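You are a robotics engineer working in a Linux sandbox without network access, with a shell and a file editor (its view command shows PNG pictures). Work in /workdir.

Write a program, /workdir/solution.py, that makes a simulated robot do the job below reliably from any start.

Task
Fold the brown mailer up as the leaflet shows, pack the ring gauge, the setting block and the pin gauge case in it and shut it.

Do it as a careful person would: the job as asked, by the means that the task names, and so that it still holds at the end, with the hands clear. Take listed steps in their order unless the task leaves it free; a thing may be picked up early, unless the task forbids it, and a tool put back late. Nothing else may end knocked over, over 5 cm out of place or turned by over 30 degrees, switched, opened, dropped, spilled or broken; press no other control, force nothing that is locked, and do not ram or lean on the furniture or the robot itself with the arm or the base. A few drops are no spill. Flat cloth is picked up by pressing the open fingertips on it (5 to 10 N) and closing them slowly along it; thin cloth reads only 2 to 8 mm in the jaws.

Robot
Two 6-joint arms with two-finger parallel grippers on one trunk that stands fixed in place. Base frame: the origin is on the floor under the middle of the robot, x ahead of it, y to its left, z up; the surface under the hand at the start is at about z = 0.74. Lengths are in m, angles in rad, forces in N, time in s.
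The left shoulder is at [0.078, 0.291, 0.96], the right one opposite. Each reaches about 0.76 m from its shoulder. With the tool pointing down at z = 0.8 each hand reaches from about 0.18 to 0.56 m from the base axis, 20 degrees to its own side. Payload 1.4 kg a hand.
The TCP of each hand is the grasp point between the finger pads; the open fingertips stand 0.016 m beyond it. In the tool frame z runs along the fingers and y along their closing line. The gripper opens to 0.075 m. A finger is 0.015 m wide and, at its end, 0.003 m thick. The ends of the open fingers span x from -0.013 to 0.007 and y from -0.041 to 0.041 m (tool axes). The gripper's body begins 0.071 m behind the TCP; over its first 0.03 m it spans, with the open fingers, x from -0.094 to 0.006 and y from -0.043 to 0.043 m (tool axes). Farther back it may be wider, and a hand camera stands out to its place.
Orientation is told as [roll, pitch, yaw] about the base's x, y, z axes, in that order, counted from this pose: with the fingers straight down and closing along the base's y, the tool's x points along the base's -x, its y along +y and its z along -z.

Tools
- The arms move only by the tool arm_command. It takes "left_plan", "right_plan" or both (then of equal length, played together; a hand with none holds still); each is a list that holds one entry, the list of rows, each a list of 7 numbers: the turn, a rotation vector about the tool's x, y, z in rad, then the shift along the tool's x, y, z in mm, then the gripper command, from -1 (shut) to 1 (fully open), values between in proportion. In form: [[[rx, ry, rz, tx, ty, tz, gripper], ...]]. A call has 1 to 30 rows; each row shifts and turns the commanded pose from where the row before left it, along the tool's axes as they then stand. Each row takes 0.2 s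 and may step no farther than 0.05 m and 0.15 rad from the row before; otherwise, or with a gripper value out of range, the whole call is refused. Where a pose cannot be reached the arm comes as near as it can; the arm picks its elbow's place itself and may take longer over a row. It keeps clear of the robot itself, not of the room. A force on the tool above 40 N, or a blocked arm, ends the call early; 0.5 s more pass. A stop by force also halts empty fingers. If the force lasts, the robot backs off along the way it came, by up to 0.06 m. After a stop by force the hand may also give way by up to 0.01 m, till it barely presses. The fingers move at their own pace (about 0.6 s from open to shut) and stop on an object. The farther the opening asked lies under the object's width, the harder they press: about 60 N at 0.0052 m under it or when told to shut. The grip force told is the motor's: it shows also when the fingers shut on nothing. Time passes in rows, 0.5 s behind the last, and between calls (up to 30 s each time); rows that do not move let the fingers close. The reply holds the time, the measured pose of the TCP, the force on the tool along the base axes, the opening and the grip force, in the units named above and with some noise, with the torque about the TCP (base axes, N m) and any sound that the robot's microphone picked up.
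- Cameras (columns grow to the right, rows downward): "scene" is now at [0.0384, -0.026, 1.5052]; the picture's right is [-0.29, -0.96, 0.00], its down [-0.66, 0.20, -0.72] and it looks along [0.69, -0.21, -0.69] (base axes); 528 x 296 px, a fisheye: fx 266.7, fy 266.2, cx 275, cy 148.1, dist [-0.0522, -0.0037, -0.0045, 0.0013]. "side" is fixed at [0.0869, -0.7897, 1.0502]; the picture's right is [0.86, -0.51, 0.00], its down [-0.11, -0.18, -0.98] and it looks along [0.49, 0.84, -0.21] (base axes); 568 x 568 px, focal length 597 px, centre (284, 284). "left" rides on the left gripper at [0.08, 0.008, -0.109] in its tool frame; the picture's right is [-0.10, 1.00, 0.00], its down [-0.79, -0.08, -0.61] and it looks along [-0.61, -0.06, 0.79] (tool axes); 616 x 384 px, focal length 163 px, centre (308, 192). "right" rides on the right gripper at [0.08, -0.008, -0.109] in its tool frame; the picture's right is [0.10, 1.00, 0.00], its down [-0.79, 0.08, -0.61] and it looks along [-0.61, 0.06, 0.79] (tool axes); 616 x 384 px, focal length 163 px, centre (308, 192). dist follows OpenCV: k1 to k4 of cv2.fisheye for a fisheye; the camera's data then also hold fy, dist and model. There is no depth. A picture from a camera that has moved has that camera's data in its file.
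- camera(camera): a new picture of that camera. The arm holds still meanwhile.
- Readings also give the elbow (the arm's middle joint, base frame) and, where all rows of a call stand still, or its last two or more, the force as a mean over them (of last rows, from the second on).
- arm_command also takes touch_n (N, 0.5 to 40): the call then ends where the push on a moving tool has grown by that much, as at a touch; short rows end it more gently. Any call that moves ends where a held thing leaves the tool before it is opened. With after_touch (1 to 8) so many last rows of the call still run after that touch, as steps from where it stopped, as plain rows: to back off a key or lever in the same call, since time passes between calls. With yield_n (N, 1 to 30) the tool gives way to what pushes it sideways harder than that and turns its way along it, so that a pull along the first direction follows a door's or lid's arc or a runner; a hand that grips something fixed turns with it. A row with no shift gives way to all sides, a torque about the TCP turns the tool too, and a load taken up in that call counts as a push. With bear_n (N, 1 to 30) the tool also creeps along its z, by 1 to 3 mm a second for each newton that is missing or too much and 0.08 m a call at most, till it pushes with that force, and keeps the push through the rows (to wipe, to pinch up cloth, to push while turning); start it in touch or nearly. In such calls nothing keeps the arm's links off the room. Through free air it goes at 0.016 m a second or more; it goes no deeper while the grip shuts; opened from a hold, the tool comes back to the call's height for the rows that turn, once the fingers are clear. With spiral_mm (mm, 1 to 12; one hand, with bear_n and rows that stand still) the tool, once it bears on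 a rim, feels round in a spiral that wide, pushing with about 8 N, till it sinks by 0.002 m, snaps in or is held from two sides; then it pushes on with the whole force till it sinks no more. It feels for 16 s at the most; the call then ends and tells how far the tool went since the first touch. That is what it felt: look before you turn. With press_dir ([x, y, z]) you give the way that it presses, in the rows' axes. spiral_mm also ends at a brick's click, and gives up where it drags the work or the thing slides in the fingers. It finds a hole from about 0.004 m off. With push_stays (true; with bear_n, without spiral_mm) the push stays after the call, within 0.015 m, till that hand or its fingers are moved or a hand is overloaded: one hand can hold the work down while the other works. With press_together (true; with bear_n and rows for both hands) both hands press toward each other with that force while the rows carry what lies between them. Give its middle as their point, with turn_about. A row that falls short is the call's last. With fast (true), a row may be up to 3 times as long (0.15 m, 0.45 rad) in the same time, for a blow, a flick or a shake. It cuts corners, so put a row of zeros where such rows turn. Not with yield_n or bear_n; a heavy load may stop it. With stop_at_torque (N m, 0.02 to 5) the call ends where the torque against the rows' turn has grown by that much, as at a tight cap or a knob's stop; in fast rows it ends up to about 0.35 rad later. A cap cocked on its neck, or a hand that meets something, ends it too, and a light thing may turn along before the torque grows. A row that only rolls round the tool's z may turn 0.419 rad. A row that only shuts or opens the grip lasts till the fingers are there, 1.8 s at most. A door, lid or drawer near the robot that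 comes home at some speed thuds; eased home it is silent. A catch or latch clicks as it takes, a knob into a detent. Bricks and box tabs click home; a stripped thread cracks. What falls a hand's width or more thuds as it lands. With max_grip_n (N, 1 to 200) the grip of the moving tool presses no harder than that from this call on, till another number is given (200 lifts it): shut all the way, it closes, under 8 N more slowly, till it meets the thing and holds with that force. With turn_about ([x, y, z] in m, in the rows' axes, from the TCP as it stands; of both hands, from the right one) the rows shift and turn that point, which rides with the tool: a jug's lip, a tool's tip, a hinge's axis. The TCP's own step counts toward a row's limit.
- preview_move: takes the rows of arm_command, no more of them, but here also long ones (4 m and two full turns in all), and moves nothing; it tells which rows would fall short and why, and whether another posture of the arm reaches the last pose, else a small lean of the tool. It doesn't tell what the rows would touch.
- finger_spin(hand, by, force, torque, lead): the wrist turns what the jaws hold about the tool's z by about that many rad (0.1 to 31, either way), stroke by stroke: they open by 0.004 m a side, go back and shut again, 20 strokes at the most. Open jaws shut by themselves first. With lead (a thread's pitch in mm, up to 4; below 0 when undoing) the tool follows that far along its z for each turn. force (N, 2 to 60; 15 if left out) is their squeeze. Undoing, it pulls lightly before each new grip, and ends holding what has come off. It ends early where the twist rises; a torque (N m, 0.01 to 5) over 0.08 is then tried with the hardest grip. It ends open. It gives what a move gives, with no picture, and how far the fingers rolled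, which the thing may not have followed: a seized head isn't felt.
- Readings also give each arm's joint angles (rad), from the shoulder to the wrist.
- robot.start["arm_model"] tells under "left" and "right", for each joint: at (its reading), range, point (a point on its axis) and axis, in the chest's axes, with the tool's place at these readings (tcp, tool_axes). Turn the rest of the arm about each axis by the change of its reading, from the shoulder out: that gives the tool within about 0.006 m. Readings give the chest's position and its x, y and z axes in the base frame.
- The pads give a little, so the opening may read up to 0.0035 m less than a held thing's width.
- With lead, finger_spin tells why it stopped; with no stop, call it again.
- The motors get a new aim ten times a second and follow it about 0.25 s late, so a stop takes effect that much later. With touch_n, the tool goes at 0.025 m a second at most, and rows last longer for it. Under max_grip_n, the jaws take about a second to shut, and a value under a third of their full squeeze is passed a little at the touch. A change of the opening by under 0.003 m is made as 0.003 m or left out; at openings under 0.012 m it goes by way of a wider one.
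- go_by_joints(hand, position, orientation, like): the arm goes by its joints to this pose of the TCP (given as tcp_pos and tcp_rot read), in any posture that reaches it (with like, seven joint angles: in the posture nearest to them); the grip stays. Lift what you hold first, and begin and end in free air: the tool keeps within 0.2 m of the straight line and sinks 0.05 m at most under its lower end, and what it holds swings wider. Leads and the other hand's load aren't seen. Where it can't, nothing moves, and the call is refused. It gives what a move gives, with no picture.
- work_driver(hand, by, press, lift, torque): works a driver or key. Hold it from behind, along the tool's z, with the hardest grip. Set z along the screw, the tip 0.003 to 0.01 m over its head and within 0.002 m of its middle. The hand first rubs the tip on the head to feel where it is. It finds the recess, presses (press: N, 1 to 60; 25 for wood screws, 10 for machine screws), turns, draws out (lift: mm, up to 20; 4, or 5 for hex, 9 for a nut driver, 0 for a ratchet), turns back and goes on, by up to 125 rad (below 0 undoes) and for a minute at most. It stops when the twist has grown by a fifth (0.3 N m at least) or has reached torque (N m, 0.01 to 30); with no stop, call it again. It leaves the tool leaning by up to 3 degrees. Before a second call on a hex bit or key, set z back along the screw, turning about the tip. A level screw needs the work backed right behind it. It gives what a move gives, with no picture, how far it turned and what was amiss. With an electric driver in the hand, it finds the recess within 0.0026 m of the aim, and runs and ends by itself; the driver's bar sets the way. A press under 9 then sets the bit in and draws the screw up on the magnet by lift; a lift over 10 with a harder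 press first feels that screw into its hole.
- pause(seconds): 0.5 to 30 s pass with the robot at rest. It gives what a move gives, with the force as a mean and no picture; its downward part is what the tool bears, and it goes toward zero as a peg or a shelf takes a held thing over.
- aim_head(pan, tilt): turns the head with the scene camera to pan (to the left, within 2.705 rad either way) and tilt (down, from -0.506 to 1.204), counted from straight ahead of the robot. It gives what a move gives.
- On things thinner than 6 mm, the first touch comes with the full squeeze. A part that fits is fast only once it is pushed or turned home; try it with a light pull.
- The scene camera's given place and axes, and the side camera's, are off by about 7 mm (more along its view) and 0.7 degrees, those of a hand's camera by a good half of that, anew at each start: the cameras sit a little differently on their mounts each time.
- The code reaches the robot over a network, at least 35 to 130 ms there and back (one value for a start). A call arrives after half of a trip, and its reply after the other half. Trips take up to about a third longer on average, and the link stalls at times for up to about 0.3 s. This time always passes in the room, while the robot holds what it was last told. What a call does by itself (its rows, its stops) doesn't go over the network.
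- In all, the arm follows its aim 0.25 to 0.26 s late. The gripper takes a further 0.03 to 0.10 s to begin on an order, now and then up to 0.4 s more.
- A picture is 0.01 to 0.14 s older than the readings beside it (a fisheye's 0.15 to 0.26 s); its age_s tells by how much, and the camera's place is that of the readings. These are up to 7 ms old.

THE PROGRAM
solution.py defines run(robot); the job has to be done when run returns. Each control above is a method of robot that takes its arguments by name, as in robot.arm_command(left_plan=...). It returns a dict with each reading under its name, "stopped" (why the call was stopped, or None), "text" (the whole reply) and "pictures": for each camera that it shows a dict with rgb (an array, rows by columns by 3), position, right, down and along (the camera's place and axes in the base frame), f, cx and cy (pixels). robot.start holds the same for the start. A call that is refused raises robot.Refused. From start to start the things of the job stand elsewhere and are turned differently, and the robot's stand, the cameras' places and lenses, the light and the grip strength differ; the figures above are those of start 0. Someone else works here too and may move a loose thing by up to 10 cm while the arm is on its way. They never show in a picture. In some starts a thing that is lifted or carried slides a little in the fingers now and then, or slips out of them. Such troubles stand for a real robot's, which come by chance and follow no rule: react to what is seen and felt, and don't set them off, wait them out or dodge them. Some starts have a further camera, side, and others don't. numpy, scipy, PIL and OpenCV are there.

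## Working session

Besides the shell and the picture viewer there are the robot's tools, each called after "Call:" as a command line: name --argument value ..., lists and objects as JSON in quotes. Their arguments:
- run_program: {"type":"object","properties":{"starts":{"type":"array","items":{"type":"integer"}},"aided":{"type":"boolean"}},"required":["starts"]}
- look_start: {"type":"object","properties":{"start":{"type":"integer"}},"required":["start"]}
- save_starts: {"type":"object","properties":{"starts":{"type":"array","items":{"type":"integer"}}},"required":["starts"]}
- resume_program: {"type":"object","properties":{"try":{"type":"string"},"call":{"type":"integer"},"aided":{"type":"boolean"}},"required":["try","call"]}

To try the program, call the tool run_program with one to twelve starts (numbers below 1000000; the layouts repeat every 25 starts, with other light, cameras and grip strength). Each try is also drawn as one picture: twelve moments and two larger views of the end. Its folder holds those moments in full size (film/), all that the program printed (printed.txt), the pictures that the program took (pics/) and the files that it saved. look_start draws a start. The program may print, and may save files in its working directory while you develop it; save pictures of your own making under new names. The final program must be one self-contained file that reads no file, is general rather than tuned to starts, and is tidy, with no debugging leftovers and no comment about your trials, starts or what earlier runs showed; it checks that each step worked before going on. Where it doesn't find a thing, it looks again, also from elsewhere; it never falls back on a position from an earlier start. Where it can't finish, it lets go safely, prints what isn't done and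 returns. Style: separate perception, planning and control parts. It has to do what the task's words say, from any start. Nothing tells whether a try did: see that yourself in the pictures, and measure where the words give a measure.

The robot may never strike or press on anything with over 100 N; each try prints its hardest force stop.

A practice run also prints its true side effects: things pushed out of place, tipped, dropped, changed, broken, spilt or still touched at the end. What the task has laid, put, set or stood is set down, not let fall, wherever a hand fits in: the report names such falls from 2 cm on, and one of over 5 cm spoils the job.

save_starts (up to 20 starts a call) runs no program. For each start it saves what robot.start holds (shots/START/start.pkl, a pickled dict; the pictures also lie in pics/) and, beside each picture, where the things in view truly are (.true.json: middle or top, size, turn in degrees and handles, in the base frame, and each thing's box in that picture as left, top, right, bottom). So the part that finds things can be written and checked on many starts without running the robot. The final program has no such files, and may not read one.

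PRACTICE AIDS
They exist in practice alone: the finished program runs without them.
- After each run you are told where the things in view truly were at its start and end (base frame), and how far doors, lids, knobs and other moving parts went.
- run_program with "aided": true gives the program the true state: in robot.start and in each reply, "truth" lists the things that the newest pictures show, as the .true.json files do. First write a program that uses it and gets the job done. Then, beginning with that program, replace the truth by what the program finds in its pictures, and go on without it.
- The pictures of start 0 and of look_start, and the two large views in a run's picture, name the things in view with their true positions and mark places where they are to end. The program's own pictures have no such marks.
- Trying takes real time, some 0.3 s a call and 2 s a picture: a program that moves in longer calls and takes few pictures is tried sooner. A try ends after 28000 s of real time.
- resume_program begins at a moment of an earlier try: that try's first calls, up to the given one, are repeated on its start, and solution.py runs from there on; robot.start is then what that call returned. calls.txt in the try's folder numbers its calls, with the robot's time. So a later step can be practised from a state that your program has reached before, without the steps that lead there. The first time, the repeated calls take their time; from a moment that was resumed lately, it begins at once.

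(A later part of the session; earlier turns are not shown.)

```bash
cd /workdir/dev; cat exp_walls.py; echo ------; cat exp_ear.py; echo ------; cat exp_flap.py; echo -----; cat exp4.py; echo ----; cat dry.py; cat last.sh; cat side.py
```

```text
def wing(c):
    c.tag='wing'; H,K='right','left'
    c.move(left=[W(K,150,170,90,180,0,20)]); hold(c,H,190,5,160,35,30,Fc=(0,-3))
    for k in range(3):
        if lift_edge(c,K,203,92,65.5,20,'Lw'): break
    unhold(c,H); c.reframe()
def back(c):
    c.tag='back'; H,K='right','left'
    c.move(left=[W(K,190,190,80,180,40,15),W(K,200,185,30,180,54,10)])
    hold(c,H,-2,-10,90,30,8,N=16,via=[W(H,10,60,110,90,30,8)])
    def A(t,Ft=1):
        return arcx(K,61.5,1,70,t,I(t,0,140,90,135),180,I(t,10,58,25,66,100,60),I(t,0,10,60,5,90,0),Ft)
    def B(t,Ft=1,Fr=0):
        return arcx(K,61.5,1,I(t,55,70,95,30),t,I(t,55,137,95,165,130,165,180,100),180,I(t,55,63,120,58,150,45,175,30),I(t,0,10,60,5,90,0),Ft,Fr)
    c.move(10,left=[W(K,200,175,7,180,54,10),W(K,200,122,7,180,54,10)]); c.move(7,left=[W(K,200,102,13,180,56,10,F=(0,-1,1)),W(K,199,82,22,180,58,10,F=(0,-1,1)),A(15,2)]); c.draw()
    for t0,t1 in [(15,50),(50,95)]:
        c.expect(B=t1); c.move(10,left=[A(t,2) for t in np.arange(t0+5,t1+1,5)])
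    c.draw()
    c.expect(B=50); c.move(15,left=[A(t,0) for t in np.arange(85,34,-10)]); c.draw()
    unhold(c,H); c.reframe(); hold(c,H,0,188,90,40,0,N=16,w=70,via=[W(H,0,190,70,90,40,0,70)])
    c.expect(B=138); c.move(12,left=[B(t,I(t,50,0,100,1.5)) for t in np.arange(50,142,7)]); c.draw()
    c.expect(B=78); c.move(18,left=[B(t,0) for t in np.arange(135,64,-10)]+[W(K,125,200,150,180,55,12),W(K,110,260,150,180,45,12)]); unhold(c,H,(-30,0,40)); c.snap('side'); c.reframe()
def front(c):
    c.tag='front'; H,K='right','left'; L=73; y=35; out=5
    def P(th,r=L,Fz=0,Fr=0,Ft=0,dz=0,w=40,y=y,deep=0):
        ln=I(th,0,14,45,24,90,15,136,10); e=vec(-cos(th),0,sin(th)); n=vec(sin(th),0,cos(th)); R=attitude(K,90,out,ln)
        a=R[:,1]*np.sign(R[0,1]); p=vec(-61.5,y,dz+7*sin(out))+r*e+a*w/2+R[:,2]*deep
        return W(K,*p,90,out,ln,w,n*Ft-e*Fr-vec(0,0,Fz))
    if c.n<8: c.move(left=[W(K,-100,150,100,90,15,7,30)]); hold(c,H,5,0,125,40,-10,N=16,Fc=(-3,0))
    gap,Fz,Fr,Ft=8,6,9,3.5
    for k in range(3):
        c.move(left=[P(0,L+gap,dz=60),P(0,L+gap,dz=8)])
        c.move(5,left=[P(0,L+gap),P(0,L+gap,Fz*0.7)]+[P(0,L+gap*(1-k),Fz*(0.7+0.3*k),Fr*k) for k in np.linspace(0,1,9)[1:]]+[P(0,L,Fz,Fr)]*2); c.draw()
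        c.expect(F=30); c.move(8,left=[P(0,L,Fz/2,Fr),P(0,L,0,Fr)]+[P(t,L,0,Fr,I(t,0,0,14,Ft)) for t in np.arange(5,31,5)]); c.draw()
        if (c.tip(K)-c.aim(K).tip)[0]<22: break
        say('   SLIP'); a=c.aim(K); c.move(left=[a._replace(tip=a.tip+[0,0,30],force=vec(0,0,0))])
    else: raise Trouble('slips')
    c.expect(F=85); c.move(6,left=[P(t,L,0,I(t,30,Fr,55,5,80,0),I(t,30,3.5,70,4.5),deep=I(t,35,0,70,12),y=I(t,60,35,80,45)) for t in np.arange(35,86,5)]); c.draw()
    c.expect(F=40); c.move(10,left=[P(t,y=45,deep=12) for t in (70,60,50,40)]+[P(38,80,y=45,deep=12)])
    unhold(c,H,(0,0,20)); c.reframe(); hold(c,H,0,188,90,40,0,N=16,w=70,via=[W(H,0,190,30,90,40,0,0),W(H,0,190,30,90,40,0,70)],z=25)
    def S(t,Ft=0): return P(t,I(t,75,73,105,60),0,0,Ft,w=I(t,80,40,130,50),y=I(t,40,45,75,0),deep=I(t,75,13,105,0))
    for dwell,n in ((0,1),(20,1),(0,2)):
        for i in range(n):
            c.quiet=dwell or i; c.expect(F=75); c.move(8,left=[S(t,I(t,35,0,80,4)) for t in np.arange(40,76,7)]); c.expect(F=137); follow(c,K,[S(t,4.2) for t in (90,105,118,128,136,136)]); c.draw(); c.quiet=False; c.see(c.reply)
            if dwell: c.wait(dwell)
            c.expect(F=70); c.move(15,left=[S(t,I(t,70,0,136,4)) for t in np.arange(130,39,-10)])
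    c.move(left=[P(45,110,w=55),W(K,-100,150,130,90,15,7,70)]); unhold(c,H,(0,0,60)); c.reframe()
def experiment(c):
    c.reframe(); c.guard=25
    front(c); c.quiet=True; wing(c); c.quiet=False; back(c)
------
def ear(c,K,end,top=135,d=42,h=28):
    rest=68 if end<0 else 62; name=K[0].upper()+('fe' if end<0 else 'be'); wall='F' if end<0 else 'B'
    def P(ph,Ft=0,d=d,th=None,off=0):
        th=rest+I(ph,0,14,90,14,150,12) if th is None else th
        e=vec(end*cos(th),0,sin(th)); n=vec(-end*sin(th),0,cos(th)); u=vec(0,1,0); t=-sin(ph)*u+cos(ph)*n
        p=vec(end*61.5,100,1.4)+h*e+d*(cos(ph)*u+sin(ph)*n)-(6+off)*t
        if end<0: return W(K,*p,I(ph,0,120,90,160),I(ph,0,46,150,40),I(ph,0,3,90,0,150,-12),0,t*Ft)
        return W(K,*p,180,I(ph,0,54,90,50,150,42),I(ph,0,0,90,15,150,28),0,t*Ft)
    a=P(0,th=rest,off=24,d=100); c.move(**{K:[a._replace(tip=a.tip+[0,0,40]),a]}); c.move(15,**{K:[P(0,th=rest,off=24)]}); c.draw()
    for t0,t1 in [(0,45),(45,90),(90,112.5),(112.5,top)]:
        c.expect(**{name:t1,wall:rest+I(t1,0,14,90,14,150,12)}); c.move(7,**{K:[P(t,2.2) for t in np.arange(t0+(7.5 if t0 else 0),t1+1,7.5)]}); c.draw()
    c.expect(**{name:72,wall:rest}); c.move(15,**{K:[P(t,0,th=rest+8) for t in np.arange(top-10,49,-15)]+[P(45,th=rest,d=90)]})
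def flap(c,K):
    c.tag='flap'; k=K[0].upper(); L=150.7; w=45; gap,Fz,Fr,Ft=8,5,8,1.2
    def P(th,r=L,Fz=0,Fr=0,Ft=0,dz=0,deep=0):
        ln=I(th,0,14,45,28,90,20); e=vec(0,cos(th),sin(th)); n=vec(0,-sin(th),cos(th)); bk=I(th,0,0,60,10)
        p=vec(0,103.3,dz)+r*e+vec(0,-cos(ln),sin(ln))*w/2-vec(0,sin(ln),cos(ln))*deep
        return W(K,*p,180,ln,bk,w,n*Ft-e*Fr-vec(0,0,Fz))
    c.move(**{K:[P(0,L+gap,dz=60),P(0,L+gap,dz=8)]})
    c.move(5,**{K:[P(0,L+gap),P(0,L+gap,Fz*0.7)]+[P(0,L+gap*(1-k),Fz*(0.7+0.3*k),Fr*k) for k in np.linspace(0,1,6)[1:]]+[P(0,L,Fz,Fr)]+[P(0,L,Fz*0.6,Fr)]*3}); c.draw()
    c.expect(**{k+'o':30}); c.move(10,**{K:[P(0,L,Fz/2,Fr),P(0,L,0,Fr)]+[P(t,L,0,I(t,5,Fr,30,5),I(t,0,0,14,Ft)) for t in np.arange(3,31,3)]})
    for t0,t1 in [(30,60),(60,100)]:
        c.expect(**{k+'o':t1,k+'fe':max(72,t1),k+'be':max(72,t1)}); c.move(10,**{K:[P(t,L,0,I(t,30,5,55,2,70,0),I(t,30,Ft,70,2),deep=I(t,30,0,70,15)) for t in np.arange(t0+5,t1+1,5)]}); c.draw()
    c.snap('side')
    c.expect(**{k+'o':48,k+'fe':72,k+'be':72}); c.move(20,**{K:[P(t,deep=15) for t in (90,75,60,45,38)]+[P(38,L+10,dz=50)]}); c.snap('side')
def experiment(c):
    c.reframe(); c.guard=25; c.tag='ear'
    if os.environ.get('DRY'): c.ang.update(F=68,B=62,Lw=24)
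    K,H='right','left'
    if c.n<77: c.move(right=[W(K,-30,260,90,130,40)],left=[W(H,0,200,150,120,35)]); hold(c,H,-5,25,90,33,5,N=16,via=[W(H,-5,25,130,90,33,5)])
    ear(c,K,-1); c.snap('side'); ear(c,K,1); c.snap('side'); flap(c,K)
------
def flap(c,K,top=100):
    c.tag='flap'; k=K[0].upper(); L=150.7; w=45; gap,Fz,Fr,Ft=8,3,7,1.2
    def P(th,r=L,Fz=0,Fr=0,Ft=0,dz=0,deep=0):
        ln=I(th,0,14,45,28,90,20); e=vec(0,cos(th),sin(th)); n=vec(0,-sin(th),cos(th)); bk=I(th,0,0,60,10)
        p=vec(0,103.3,dz)+r*e+vec(0,-cos(ln),sin(ln))*w/2-vec(0,sin(ln),cos(ln))*deep
        return W(K,*p,180,ln,bk,w,n*Ft-e*Fr-vec(0,0,Fz))
    c.move(**{K:[P(0,L+gap,dz=60),P(0,L+gap,dz=8)]})
    c.move(5,**{K:[P(0,L+gap),P(0,L+gap,Fz)]+[P(0,L+gap*(1-k),Fz,Fr*k) for k in np.linspace(0,1,6)[1:]]+[P(0,L,Fz,Fr)]*2+[P(0,L,Fz/2,Fr)]*3}); c.draw()
    c.expect(**{k+'o':30}); c.move(10,**{K:[P(0,L,0,Fr)]+[P(t,L,0,I(t,2,Fr,10,4),I(t,0,0,14,Ft)) for t in np.arange(2,31,2)]})
    for t0,t1 in [(30,60),(60,top)]:
        c.expect(**{k+'o':t1,k+'fe':max(66,t1),k+'be':max(60,t1)}); c.move(10,**{K:[P(t,L,0,I(t,30,4,55,2,70,0),I(t,30,Ft,70,2),deep=I(t,30,0,70,15)) for t in np.arange(t0+5,t1+1,5)]}); c.draw()
    c.snap('side')
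    c.expect(**{k+'o':48,k+'fe':66,k+'be':60}); c.move(20,**{K:[P(t,deep=15) for t in (90,75,60,45,38)]+[P(38,L+10,dz=50)]})
def roll(c,K):
    c.tag='roll'; k=K[0].upper(); w=72
    def T(y,z,out,Fy=0,Fz=0,back=10,w=w):
        return W(K,0,y+cos(out)*w/2,z-sin(out)*w/2,180,out,back,w,(0,Fy,Fz))
    def A(t): return T(103.3+128*cos(t)+7*sin(t),1.4+128*sin(t)-5*cos(t),15,-1.5*sin(t),1.5*cos(t))
    def B(p,r=54): return T(100-r*sin(p)+4*cos(p),76+r*cos(p)+2*sin(p),I(p,0,15,90,-10,150,-5),-3*cos(p),-3*sin(p),I(p,0,10,90,20))
    c.move(**{K:[T(235,150,15),T(228,82,15)]}); c.draw()
    c.expect(**{k+'o':90,k+'fe':90,k+'be':90}); c.move(12,**{K:[A(t) for t in np.arange(40,91,10)]}); c.draw(); c.snap('side')
    for p0,p1 in [(0,30),(30,60),(60,90),(90,120)]:
        c.expect(**{k+'t':p1/2,k+'i':p1/2}); c.move(8,**{K:[B(p) for p in np.arange(p0+10,p1+1,10)]}); c.draw(); c.snap('side')
def experiment(c):
    c.reframe(); c.guard=25; K,H='right','left'
    if os.environ.get('DRY'): c.ang.update(F=68,B=58,Lw=24,Rfe=66,Rbe=60); hold(c,H,-5,25,90,33,5,N=16,via=[W(H,-5,25,130,90,33,5)]); c.move(right=[W(K,22,168,54,180,50,0)])
    flap(c,K); unhold(c,H,(0,0,10)); c.reframe(); hold(c,H,-5,55,90,33,5,N=16,z=20); roll(c,K)
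-----
def experiment(c):
    c.reframe(); c.guard=25; c.tag='front'; K='left'; out=5; y=20
    def P(th,r=73,Ft=0,w=40,deep=0,Fr=0):
        ln=I(th,0,14,45,24,90,15,136,10,160,0); e=vec(-cos(th),0,sin(th)); n=vec(sin(th),0,cos(th)); R=attitude(K,90,out,ln)
        a=R[:,1]*np.sign(R[0,1]); p=vec(-61.5,y,7*sin(out))+r*e+a*w/2+R[:,2]*deep
        return W(K,*p,90,out,ln,w,n*Ft-e*Fr)
    def S(t,Ft=0): return P(t,I(t,75,73,105,58),Ft,w=I(t,80,40,130,50),deep=I(t,75,13,105,0))
    for top,F in ((140,8),(146,14),(152,20),(158,26)):
        c.quiet=True; c.move(8,left=[S(t,I(t,65,0,136,4)) for t in np.arange(55,136,8)]); c.quiet=False
        c.move(4,left=[S(top,F)]*4)
        c.move(10,left=[S(t,I(t,70,0,136,4)) for t in np.arange(134,49,-8)])
----
import os,sys,pickle; os.environ['DRY']='1'
import geo; from scipy.spatial import cKDTree; from PIL import Image
exec(open('/workdir/solution.py').read())
IMS=[]
class Dry(Dev):
    def __init__(s,robot): super().__init__(robot); s.to={}; s.box=None; s.pts={}
    def tip(s,h): return s.aim(h).tip
    def force(s,h): return -s.aim(h).force
    def width(s,h): return s.aim(h).width
    def expect(s,**k): s.to=k
    def snap(s,*c): pass
    def wait(s,t): pass
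    def head(s,*a): pass
    def save(s): pass
    def reframe(s): s.frame=flat_frame(*[float(v) for v in os.environ.get('BOX','360 0 0').split()])
    def play(s,path,options):
        worst={}; a0=dict(s.ang)
        def note(k,v,i,info=''):
            if k not in worst or v<worst[k][0]: worst[k]=(v,i,info)
        for i,pt in enumerate(path):
            for k,v in s.to.items(): s.ang[k]=a0.get(k,0)+(v-a0.get(k,0))*(i+1)/len(path)
            for h,w in pt.items():
                row=s.arms[h].row(w); q,m=s.arms[h].joints(w); note('ik '+h[0],m,i,ints(q))
                if np.linalg.norm(row[:3])>0.149 or np.linalg.norm(row[3:6])>49: note('ROW',-1,i,str(np.round(row,2)))
            for h,A in s.arms.items():
                if h in pt or h not in s.pts: s.pts[h]=geo.hand(h,np.radians(A.joints(A.aim)[0]),A.aim.width)
            P={h:np.vstack(v[1:]) for h,v in s.pts.items()}; name=lambda h,j:ints(s.pts[h][0][j]) if j<len(s.pts[h][0]) else 'arm'
            d,k=cKDTree(P['left']).query(P['right'],distance_upper_bound=40); j=d.argmin()
            if np.isfinite(d[j]): note('hands',d[j],i,name('left',k[j])+name('right',j))
            if any(A.aim.force.any() for A in s.arms.values()) and i%2==len(path)%2^1:
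                C={h:np.vstack(geo.hand(h,np.radians(inverse(h,A.command)[0]+A.offsets),A.aim.width)[1:]) for h,A in s.arms.items()}
                d,k=cKDTree(C['left']).query(C['right'],distance_upper_bound=40); j=d.argmin()
                if np.isfinite(d[j]): note('hands-cmd',d[j],i,name('left',k[j])+name('right',j))
                for h in pt:
                    note('ik-cmd '+h[0],inverse(h,s.arms[h].command)[1],i); Q=C[h]; d=np.hypot(np.maximum(Q[:,0]-160,0),np.maximum(np.abs(Q[:,2]-130)-25,0))+1e3*(Q[:,2]>200); note('beam-cmd '+h[0],d.min(),i,name(h,d.argmin()))
            for h in (s.arms if s.to else pt):
                t=s.pts[h][0]; far=np.r_[t[:,2]<-12,np.ones(len(s.pts[h][2]),bool)]; idx=np.where(far)[0]; Q=P[h][far]
                note('table '+h[0],Q[:,2].min()+4,i,name(h,idx[Q[:,2].argmin()]))
                d=np.hypot(np.maximum(Q[:,0]-160,0),np.maximum(np.abs(Q[:,2]-130)-25,0))+1e3*(Q[:,2]>200); note('beam '+h[0],d.min(),i,name(h,idx[d.argmin()]))
                for n,(d,j) in geo.panel_dist(Q,s.ang,s.frame.p,s.frame.R).items(): note(n+' '+h[0],d+6,i,name(h,idx[j]))
        s.to={}; s.n+=1
        bad=['%s %.0f@%d%s'%(k,v-(0 if k[:2] in('ik','ha','be','RO') else 4 if k[:2]=='ta' else 6),i,info) for k,(v,i,info) in worst.items() if v<(5 if k[:2]=='ik' else 28 if k[:2]=='be' else 13)]
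        if bad: say('%d %s [%d]:'%(s.n,s.tag,len(path)),'; '.join(bad))
    def draw(s):
        Hs=geo.scene({h:np.radians(A.joints(A.aim)[0]) for h,A in s.arms.items()},{h:A.aim.width for h,A in s.arms.items()},s.ang,s.frame.p,s.frame.R)
        az,el=[float(v) for v in os.environ.get('VIEW','150 25').split()]
        if os.environ.get('DRAW'): im=geo.draw(Hs,az,el,s.frame.point([0,0,100]),0.75,(440,360)); cv2.putText(im,'%d %s'%(s.n,s.tag),(4,14),0,0.45,(0,0,0)); IMS.append(im)
class Fake: start=pickle.load(open('/workdir/shots/2/start.pkl','rb'))
Fake.start.pop('truth',None)
run(Fake)
if IMS:
    while len(IMS)%4: IMS.append(IMS[0]*0)
    Image.fromarray(np.vstack([np.hstack(IMS[i:i+4]) for i in range(0,len(IMS),4)])).save('/tmp/a.png')
#!/bin/bash
d=$(ls -d /workdir/runs/* | tail -1); echo $d; cat $d/log.txt; tail -5 $d/printed.txt
import glob,sys; from PIL import Image, ImageDraw
d=sorted(glob.glob('/workdir/runs/*'))[-1]; fs=[f for f in sorted(glob.glob(d+'/pics/*side.png')) if '/000' not in f]
fs=eval('fs[%s]'%(sys.argv[1] if len(sys.argv)>1 else ':')); n=min(3,len(fs)); w,h=560,560
W=Image.new('RGB',(w*n,h*((len(fs)+n-1)//n)))
for k,f in enumerate(fs):
    im=Image.open(f).convert('RGB').crop((160,220,460,520)).resize((w,h),Image.LANCZOS); ImageDraw.Draw(im).text((3,3),f[-12:-4],fill=(255,255,0)); W.paste(im,(w*(k%n),h*(k//n)))
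W.save('/tmp/a.png')
```

```bash
cd /workdir/dev; cat geo.py; cat cam.py; cat flatfit.py; cat calfit.py; cat exp_cal.py; ls ../start0 ../start0/pics; ls ../runs | tail -5
```

```text
"""Development-only geometry: clearances and drawings (mm, base frame, z=0 table)."""
import numpy as np, cv2
from scipy.spatial import cKDTree, ConvexHull
from kin import *
def hullpts(V,ds=6):
    V=np.array(V,float); H=ConvexHull(V); out=[V]
    for t in H.simplices:
        a,b,c=V[t]; n=int(max(np.linalg.norm(b-a),np.linalg.norm(c-a),np.linalg.norm(c-b))/ds)+1
        u,v=np.meshgrid(np.arange(n+1),np.arange(n+1)); m=u+v<=n
        out.append(a+np.outer(u[m]/n,b-a)+np.outer(v[m]/n,c-a))
    P=np.vstack(out); _,i=np.unique((P/(ds*0.7)).round(),axis=0,return_index=True)
    return np.vstack([V,P[i]])
def boxv(x,y,z): return [(a,b,c) for a in x for b in y for c in z]
def cyl(cx,r,z): return [(cx+r*np.cos(a),r*np.sin(a),c) for a in np.arange(10)*0.628 for c in z]
FING=[[(7,0,16),(7,3,16),(-7,0,16),(-7,3,16),(7,0,-18),(7,9,-18),(-35,0,-18),(-35,7,-18)],
      [(7,0,-18),(7,9,-18),(-35,0,-18),(-35,7,-18),(7,0,-55),(7,23,-55),(-45,0,-29),(-45,8,-29),(-60,0,-55),(-60,23,-55)],
      [(-45,0,-29),(-45,8,-29),(-70,0,-46),(-70,18,-46),(-92,0,-55),(-92,23,-55),(-92,0,-64),(-92,23,-64),(7,0,-64),(7,23,-64),(7,23,-55),(7,0,-55)]]
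BODY=[boxv((6,-94),(-43,43),(-71,-88)),cyl(-44,29,(-88,-190)),boxv((-72,-94),(-15,15),(-88,-110)),boxv((-15,80),(-5,5),(-116,-126))]
CAM=[(80+a,b,-118+c) for a,c in [(17,3),(-3,17),(-17,-3),(3,-17)] for b in (-20,20)]
FP=np.vstack([hullpts(f,4) for f in FING]); BP=np.vstack([hullpts(b) for b in BODY+[CAM]])
SPH=np.array([(np.cos(a)*np.sin(b),np.sin(a)*np.sin(b),np.cos(b)) for b in np.linspace(0.2,2.94,7) for a in np.arange(10)*0.628])
def arm_hulls(h,q):
    s=SIDE[h]; Z=Rz(-s*q[0]); o=np.array([60,300*s,220.]); P=lambda r,z:o+Z@[r*1000,0,z*1000]
    r,z=L0+L1*np.sin(q[1]),L1*np.cos(q[1]); E=P(r,z); r+=L2*np.sin(q[1]+q[2]-A2); z+=L2*np.cos(q[1]+q[2]-A2); J4=P(r,z)
    th=q[1]+q[2]+q[3]; W=P(r+L3*np.sin(th),z+L3*np.cos(th)); ax=Z@[np.cos(th),0,-np.sin(th)]
    return [np.vstack([a+ra*SPH,b+rb*SPH]) for a,b,ra,rb in [(o,E,40,40),(E+[0,0,40],J4,35,36),(J4,W-ax*45,36,32),(W,W-ax*45,30,32)]]
def hand(h,q,w,dense=True):
    p,R=fk(h,q); p=(p-[0,0,0.74])*1000
    if dense:
        tool=np.vstack([FP+[0,w/2,0],(FP+[0,w/2,0])*[1,-1,1],BP]); A=arm_hulls(h,q)
        arm=np.vstack([a[:70]*(1-u)+a[70:]*u for a in A[1:] for u in np.linspace(0,1,9 if a is A[1] else 4)])
        return tool,p+tool@R.T,arm
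    Hs=[(np.array(f,float)+[0,w/2,0])*[1,s,1] for f in FING for s in (1,-1)]+[np.array(b,float) for b in BODY+[CAM]]
    return [p+v@R.T for v in Hs]+arm_hulls(h,q)[1:]
# panels: name: parent, hinge point, hinge axis, outline (flat)
def panels():
    T={'base':(None,None,None,[(-61.5,-103.3),(61.5,-103.3),(61.5,103.3),(-61.5,103.3)]),
       'F':('base',(-61.5,0),(0,1),[(-61.5,-100),(-61.5,100),(-134.5,100),(-134.5,-100)]),
       'B':('base',(61.5,0),(0,-1),[(61.5,-100),(134.6,-100),(134.6,100),(61.5,100)]),
       'Lid':('B',(134.6,0),(0,-1),[(134.6,-92),(253.5,-92),(253.5,92),(134.6,92)]),
       'T':('Lid',(253.5,0),(0,-1),[(253.5,-88),(303,-88),(316,-83),(321,-70),(321,70),(316,83),(303,88),(253.5,88)])}
    for k,s in (('L',1),('R',-1)):
        m=lambda P,sx=1:[(x*sx,y*s) for x,y in P]; ear=[(63.5,100),(132,100),(131.5,136),(117,159.5),(67,159.5),(63.5,156)]
        T[k+'fe']=('F',(0,100*s),(s,0),m(ear,-1)); T[k+'be']=('B',(0,100*s),(s,0),m(ear))
        T[k+'o']=('base',(0,103.3*s),(s,0),m([(-63,103.3),(63,103.3),(63,176.3),(-63,176.3)]))
        T[k+'t']=(k+'o',(0,176.3*s),(s,0),m([(-60,176.3),(60,176.3),(60,183.1),(-60,183.1)]))
        T[k+'i']=(k+'t',(0,183.1*s),(s,0),m([(-59.5,183.1),(59.5,183.1),(55.5,254),(-55.5,254)]))
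        T[k+'w']=('Lid',(0,92*s),(s,0),m([(136.5,92),(246,92),(223,157.5),(189,157.5),(165,142),(148,124),(140,111),(136.5,100)]))
    return T
PAN=panels()
def frames(ang):
    Fr={'base':(np.eye(3),np.zeros(3))}
    for n,(par,pt,ax,_) in PAN.items():
        if par is None: continue
        R0,t0=Fr[par]; R=Rot.from_rotvec(np.radians(ang.get(n,0))*np.array([*ax,0.])).as_matrix(); c=np.array([*pt,1.4])
        Fr[n]=(R0@R,t0+R0@(c-R@c))
    return Fr
def panel_dist(P,ang,o,B):
    P=(P-o)@B; out={}
    for n,(R,t) in frames(ang).items():
        Q=(P-t)@R; poly=np.array(PAN[n][3],float); a=poly; e=np.roll(poly,-1,0)-a
        near=np.where((np.abs(Q[:,2])<45)&(Q[:,:2]>poly.min(0)-45).all(1)&(Q[:,:2]<poly.max(0)+45).all(1))[0]
        if not len(near): continue
        Q=Q[near]; d=Q[:,None,:2]-a; u=np.clip((d*e).sum(2)/(e*e).sum(1),0,1); D=np.linalg.norm(d-u[...,None]*e,axis=2).min(1)
        cr=e[:,0]*d[...,1]-e[:,1]*d[...,0]; D[(cr>0).all(1)|(cr<0).all(1)]=0
        D=np.hypot(D,Q[:,2]-1.4)-1.4; k=D.argmin(); out[n]=(D[k],near[k])
    return out
def beam_dist(P):
    return np.hypot(np.maximum(P[:,0]-130,0),np.maximum(np.abs(P[:,2]-130)-25,0)).min()
def draw(hulls,az,el,ctr,scale=0.9,size=(520,440)):
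    a,e=np.radians([az,el]); v=np.array([np.cos(a)*np.cos(e),np.sin(a)*np.cos(e),np.sin(e)]); r=np.cross([0,0,1],v); r/=np.linalg.norm(r); u=np.cross(v,r)
    im=np.full((size[1],size[0],3),235,np.uint8); zb=np.full(size[::-1],-1e9); Y,X=np.mgrid[:size[1],:size[0]]
    for V,col in hulls:
        V=np.array(V,float)-ctr; S=np.c_[size[0]/2+scale*V@r,size[1]/2-scale*V@u,V@v]; H=ConvexHull(V)
        for t,eq in zip(H.simplices,H.equations):
            n=eq[:3]
            if n@v<1e-3: continue
            m=np.zeros(size[::-1],np.uint8); cv2.fillConvexPoly(m,(S[t,:2]*16).astype(np.int32),1,shift=4); m=m>0
            z=(-eq[3]-(X[m]-size[0]/2)/scale*(n@r)+(Y[m]-size[1]/2)/scale*(n@u))/(n@v); z=np.clip(z,S[t,2].min(),S[t,2].max()); k=z>zb[m]
            zb[Y[m][k],X[m][k]]=z[k]; im[Y[m][k],X[m][k]]=np.array(col)*(0.6+0.4*(n@(v*0.5+u*0.7+r*0.5)))
    return im
def scene(qs,ws,ang,o,B):
    Hs=[(boxv((60,130),(-380,380),(105,155)),(90,90,90))]
    for h,col in (('left',(110,140,230)),('right',(110,210,130))): Hs+=[(v,col) for v in hand(h,qs[h],ws[h],False)]
    for n,(R,t) in frames(ang).items():
        V=np.array([(*p,z) for p in PAN[n][3] for z in (0,2.8)]); Hs.append(((V@R.T+t)@B.T+o,(230,180,110) if len(n)!=2 and n[-1]!='e' else (215,150,90)))
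    return Hs
import numpy as np, json, cv2
from PIL import Image
def load(path):
    c=json.load(open(path+'.json')); c={k:(np.array(v) if isinstance(v,list) else v) for k,v in c.items()}
    c['rgb']=np.array(Image.open(path+'.png').convert('RGB')); return c
def project(c,P):
    P=np.asarray(P,float)-c['position']
    x,y,z=P@c['right'],P@c['down'],P@c['along']
    if c.get('model')=='fisheye':
        r=np.hypot(x,y)+1e-12; th=np.arctan2(r,z); k=c['dist']; t2=th*th
        d=th*(1+t2*(k[0]+t2*(k[1]+t2*(k[2]+t2*k[3]))))
        return np.stack([c['cx']+c['f']*d*x/r,c['cy']+c['fy']*d*y/r],-1)
    z=np.maximum(z,1e-4)
    return np.stack([c['cx']+c['f']*x/z,c['cy']+c['f']*y/z],-1)
def rectify(c,origin,yaw,xr,yr,res=0.001,z=0.743):
    xs=np.arange(xr[1],xr[0],-res); ys=np.arange(yr[1],yr[0],-res)
    X,Y=np.meshgrid(xs,ys,indexing='ij')
    P=np.stack([origin[0]+np.cos(yaw)*X-np.sin(yaw)*Y,origin[1]+np.sin(yaw)*X+np.cos(yaw)*Y,z+0*X],-1)
    uv=project(c,P).astype(np.float32)-0.5
    return cv2.remap(c['rgb'],uv[...,0],uv[...,1],cv2.INTER_CUBIC)
import numpy as np, cv2, pickle
from scipy.spatial.transform import Rotation as Rot
from scipy.ndimage import map_coordinates
from scipy.optimize import least_squares
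from cam import *
HALF=np.array([(-134.5,10),(-134.5,100),(-131.5,136),(-117,159.5),(-67,159.5),(-63.5,156),(-63,161),(-63,178),(-59.5,179),(-59.5,183),(-55.5,254),(55.5,254),(59.5,183),(59.5,179),(63,178),(63,161),(63.5,156),(67,159.5),(117,159.5),(131.5,136),(134.5,100),(136.5,100),(140,111),(148,124),(165,142),(189,157.5),(223,157.5),(246,93),(253.5,92),(253.5,88),(303,88),(316,83),(321,70),(321,0)],float)/1000
def outline(H): return np.vstack([H,H[-2::-1]*[1,-1]])
def samples(poly,ds=0.005,closed=False):
    P=[];N=[]
    for a,b in zip(poly[:-1],poly[1:]):
        L=np.linalg.norm(b-a)
        if L<0.012: continue
        n=int(L/ds); t=(b-a)/L
        for u in (np.arange(n)+0.5)/n:
            if min(u,1-u)*L<0.002: continue
            P.append(a+(b-a)*u);N.append([-t[1],t[0]])
    return np.array(P),np.array(N)
def brown(rgb):
    f=cv2.GaussianBlur(rgb.astype(np.float32),(0,0),0.6)+8
    return np.log(f[...,0]/f[...,1])+0.3*np.log(f[...,1]/f[...,2])
def moved(c,x):
    d=dict(c); R=Rot.from_rotvec(x[3:]).as_matrix()
    d['position']=c['position']+x[:3]
    for k in ['right','down','along']: d[k]=R@c[k]
    return d
def fit(c,origin,yaw,H=HALF,z=0.7428):
    P,N=samples(outline(H)); Rm=Rot.from_euler('z',yaw).as_matrix()
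    P=np.c_[P,0*P[:,0]]@Rm.T+[origin[0],origin[1],z]; N=np.c_[N,0*N[:,0]]@Rm.T
    B=brown(c['rgb']); G=c['rgb'].astype(np.float32).mean(2); x=np.zeros(6); h,w=B.shape
    T=np.cross(N,[0,0,1])
    for rng_ in [25,18,12,8,5,3,3]:
        d=moved(c,x); uv=project(d,P); t=project(d,P+T*1e-3)-uv; t/=np.linalg.norm(t,axis=1)[:,None]+1e-12; n=np.c_[-t[:,1],t[:,0]]
        n*=np.sign(((project(d,P+N*1e-3)-uv)*n).sum(1))[:,None]
        s=np.arange(-rng_-2,rng_+2.01,0.5); S=uv[:,None]+n[:,None]*s[None,:,None]
        co=[S[...,1]-0.5,S[...,0]-0.5]
        v=map_coordinates(B,co,order=1,cval=np.nan); g=map_coordinates(G,co,order=1,cval=0)
        e=np.nan_to_num(v[:,:-6]-v[:,6:]); e[(g[:,6:]<0.5*g[:,:-6])]=0
        k=e.argmax(1); ii=np.arange(len(k)); ok=(e[ii,k]>0.12)&(k>0)&(k<e.shape[1]-1)&((P-d['position'])@d['along']>0.02)
        k=np.clip(k,1,e.shape[1]-2); a,b,cc=e[ii,k-1],e[ii,k],e[ii,k+1]
        off=s[3:-3][k]+0.5*np.clip(0.5*(a-cc)/(a-2*b+cc-1e-9),-1,1)
        Q=(uv+n*off[:,None])[ok]
        if ok.sum()<20: return None
        r=least_squares(lambda x:np.r_[((project(moved(c,x),P[ok])-Q)*n[ok]).sum(1),x[:3]*30,x[3:]*5],x,loss='cauchy',f_scale=max(0.5,rng_/5),x_scale=[.01]*3+[.03]*3)
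        x=r.x
    res=r.fun[:-6]
    return x,ok.sum(),np.median(np.abs(res))
def truepose(things):
    T={t['name'][13:]:t for t in things if t['name'].startswith('brown mailer')}
    ref={'':(0,0),'front wall':(-98,0),'back wall':(98.2,0),'left inner wall':(0,219),'right inner wall':(0,-219),'left outer wall':(0,139.9),'right outer wall':(0,-139.9),'left wall top':(0,180),'right wall top':(0,-180),'left front ear':(-96.7,127.6),'right front ear':(-96.7,-127.6),'left back ear':(96.6,127.7),'right back ear':(96.6,-127.7)}
    A=np.array([ref[k] for k in T if k in ref])/1000;B=np.array([T[k]['centre'][:2] for k in T if k in ref])
    a=A-A.mean(0);b=B-B.mean(0); yaw=np.arctan2((a[:,0]*b[:,1]-a[:,1]*b[:,0]).sum(),(a*b).sum())
    R=np.array([[np.cos(yaw),-np.sin(yaw)],[np.sin(yaw),np.cos(yaw)]])
    return B.mean(0)-R@A.mean(0),yaw
if __name__=='__main__':
    import sys
    acc=[]
    for run in ['005_start2','005_start3']:
        L=pickle.load(open(f'../runs/{run}/log.pkl','rb')); pics=[l for l in L if l['kind']=='pic']
        th=pics[0]['truth']; o,yaw=truepose(th['things'] if isinstance(th,dict) else th); out=[]
        for l in pics:
            r=fit(l['pic'],o,yaw)
            if r is None: print('none'); continue
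            x,n,res=r; out.append((l,x,n,res))
            if len(sys.argv)>1: print(l['cam'],(x[:3]*1000).round(1),np.degrees(x[3:]).round(1),n,round(res,2))
            if l['cam']!='scene' and res<0.6:
                d=moved(l['pic'],x); im=rectify(d,o,yaw,(-0.15,0.34),(-0.27,0.27),0.0005,0.7428)[:980,:1080].astype(np.float32)
                wimg=dict(d); hh,ww=d['rgb'].shape[:2]; U,V=np.meshgrid(np.arange(ww),np.arange(hh)); ray=d['along']+((U-308)/163)[...,None]*d['right']+((V-192)/163)[...,None]*d['down']
                wimg['rgb']=((np.maximum(-ray[...,2],0)**3/(d['position'][2]-0.74)**2)**2*cv2.erode((d['rgb'].mean(2)>75).astype(np.uint8),np.ones((5,5)))).astype(np.float32)
                wt=np.maximum(rectify(wimg,o,yaw,(-0.15,0.34),(-0.27,0.27),0.0005,0.7428)[:980,:1080],0); acc.append((im,wt))
        pickle.dump((o,yaw,out),open(f'fit_{run}.pkl','wb'))
    M=sum(a*w[...,None] for a,w in acc)/(sum(w for a,w in acc)[...,None]+1e-9); np.save('mean.npy',M)
    M=np.ascontiguousarray(M.clip(0,255).astype(np.uint8))
    for p in outline(HALF): cv2.circle(M,(int(round((0.27-p[1])*2000)),int(round((0.34-p[0])*2000))),2,(255,0,0),-1)
    Image.fromarray(M).save('/tmp/a.png')
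from flatfit import *
from kin import *
import sys
def campose(c): return c['position'],np.c_[c['right'],c['down'],c['along']]
def gravity(h,q):
    # rough joint torques from point masses
    s=SIDE[h]
    def pts(q):
        p,R=fk(h,q); z1=0.264*np.cos(q[1]); z2=z1+L2*np.cos(q[1]+q[2]-A2); z3=z2+L3*np.cos(q[1]+q[2]+q[3])
        return 9.81*(1.4*z1/2+1.0*(z1+z2)/2+0.47*z2+0.4*z3+0.75*(p+R@[-0.04,0,-0.1])[2])
    return np.array([(pts(q+1e-4*e)-pts(q))/1e-4 for e in np.eye(6)])
for run in sys.argv[1:]:
    o,yaw,out=pickle.load(open(f'fit_{run}.pkl','rb'))
    for h in SIDE:
        D=[]
        for l,x,n,res in out:
            if l['cam']!=h or res>0.5: continue
            r=l['reply']; p,R=np.array(r[h+'_tcp_pos']),rot(r[h+'_tcp_rot']); q=ik(h,p,R)[0]; qc=ik(h,*l['cmd'][h])[0]
            cp,cR=campose(l['pic']); tp,tR=campose(moved(l['pic'],x))
            D.append((q,qc,R.T@(cp-p),R.T@cR,tp,tR,gravity(h,q)))
        mp=np.mean([d[2] for d in D],0); mR=Rot.from_matrix([d[3] for d in D]).mean().as_matrix()
        def resid(x,mode):
            E=[]
            for q,qc,_,_,tp,tR,g in D:
                dq=x[:6].copy()
                if mode>=1: dq-=x[12:18]*g
                if mode>=2: dq-=x[18:24]*np.tanh((qc-q)/0.003)
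                if mode>=3: dq-=x[24:30]*np.tanh(g/0.05)
                p,R=fk(h,q+dq); cp=p+R@(mp+x[6:9]); cR=R@Rot.from_rotvec(x[9:12]).as_matrix()@mR
                # error at fingertip and in angle
                tip=cR.T@(p-cp); E.append(np.r_[(tp+tR@tip-p)*1000,np.degrees(Rot.from_matrix(tR@cR.T).as_rotvec())*3])
            return np.array(E)
        print(run,h,len(D),mp.round(4),'raw',resid(np.zeros(30),0).mean(0).round(1),resid(np.zeros(30),0).std(0).round(1))
        for mode in range(4):
            r=least_squares(lambda x:np.r_[resid(x,mode).ravel(),x[:6]/0.05,x[6:9]/0.004,x[9:12]/0.008,x[12:]/0.05],np.zeros(30),loss='soft_l1',f_scale=1.5)
            x=r.x; print('  ',mode,resid(x,mode).std(0).round(2),'off',np.degrees(x[:6]).round(1),'mnt',(x[6:9]*1000).round(1),np.degrees(x[9:12]).round(1),*[np.degrees(x[12+6*i:18+6*i]).round(2) for i in range(mode)])
        G=np.array([d[6] for d in D]); E=np.array([d[0]-d[1] for d in D]); print('   track mean',np.degrees(E.mean(0)).round(2),'std',np.degrees(E.std(0)).round(2),'max',np.degrees(abs(E).max(0)).round(2),'grav',G.mean(0).round(1),G.std(0).round(1))
def run(robot):
    c=Ctl(robot); rng=np.random.default_rng(1)
    T={t['name']:t for t in (robot.start['truth']['things'] if isinstance(robot.start['truth'],dict) else robot.start['truth'])}
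    ctr=np.array(T['brown mailer']['centre'])
    park={h:(np.array([0.3,0.42*SIDE[h],0.97]),rot([0,0,0])) for h in SIDE}
    c.move(left=[park['left']],right=[park['right']])
    robot.aim_head(pan=0,tilt=1.1); c.look('scene')
    for h in SIDE:
        s=SIDE[h]
        for k in range(24):
            while True:
                p=ctr+[rng.uniform(-0.1,0.15),s*rng.uniform(-0.05,0.25),rng.uniform(0.05,0.17)]
                R=rot([rng.uniform(-0.7,0.7),rng.uniform(-0.6,0.5),0])@Rz(rng.uniform(-1.2,1.9)*s)
                camp=p+R@[0.08,0,-0.109]; d=ctr+[0.05,0,0]-camp; d/=np.linalg.norm(d)
                if d@(R@[-0.3,0,0.95])<0.75: continue
                pa=c.path(h,[(p,R)],0.04,0.14)
                if all(ik(h,a,b)[1]>0.1 and min((a+b@v)[0] for v in [[0.1,0,-0.11],[-0.094,0,-0.08],[0,0.05,-0.08],[0,-0.05,-0.08]])>0.2 and min((a+b@v)[2] for v in [[0.1,0,-0.11],[-0.094,0.04,-0.07],[-0.094,-0.04,-0.07],[0,0.04,0.016],[0,-0.04,0.016]])>0.775 for a,b,_ in pa): break
            c.move(**{h:[(p,R),(p,R)]}); c.look(h)
        c.move(**{h:[park[h]]})
    c.save()
../start0:
pics

../start0/pics:
000_left.json
000_left.png
000_right.json
000_right.png
000_scene.json
000_scene.png
000_side.json
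000_side.png
037_start2
038_start2
039_start2
040_start2
041_start2
```

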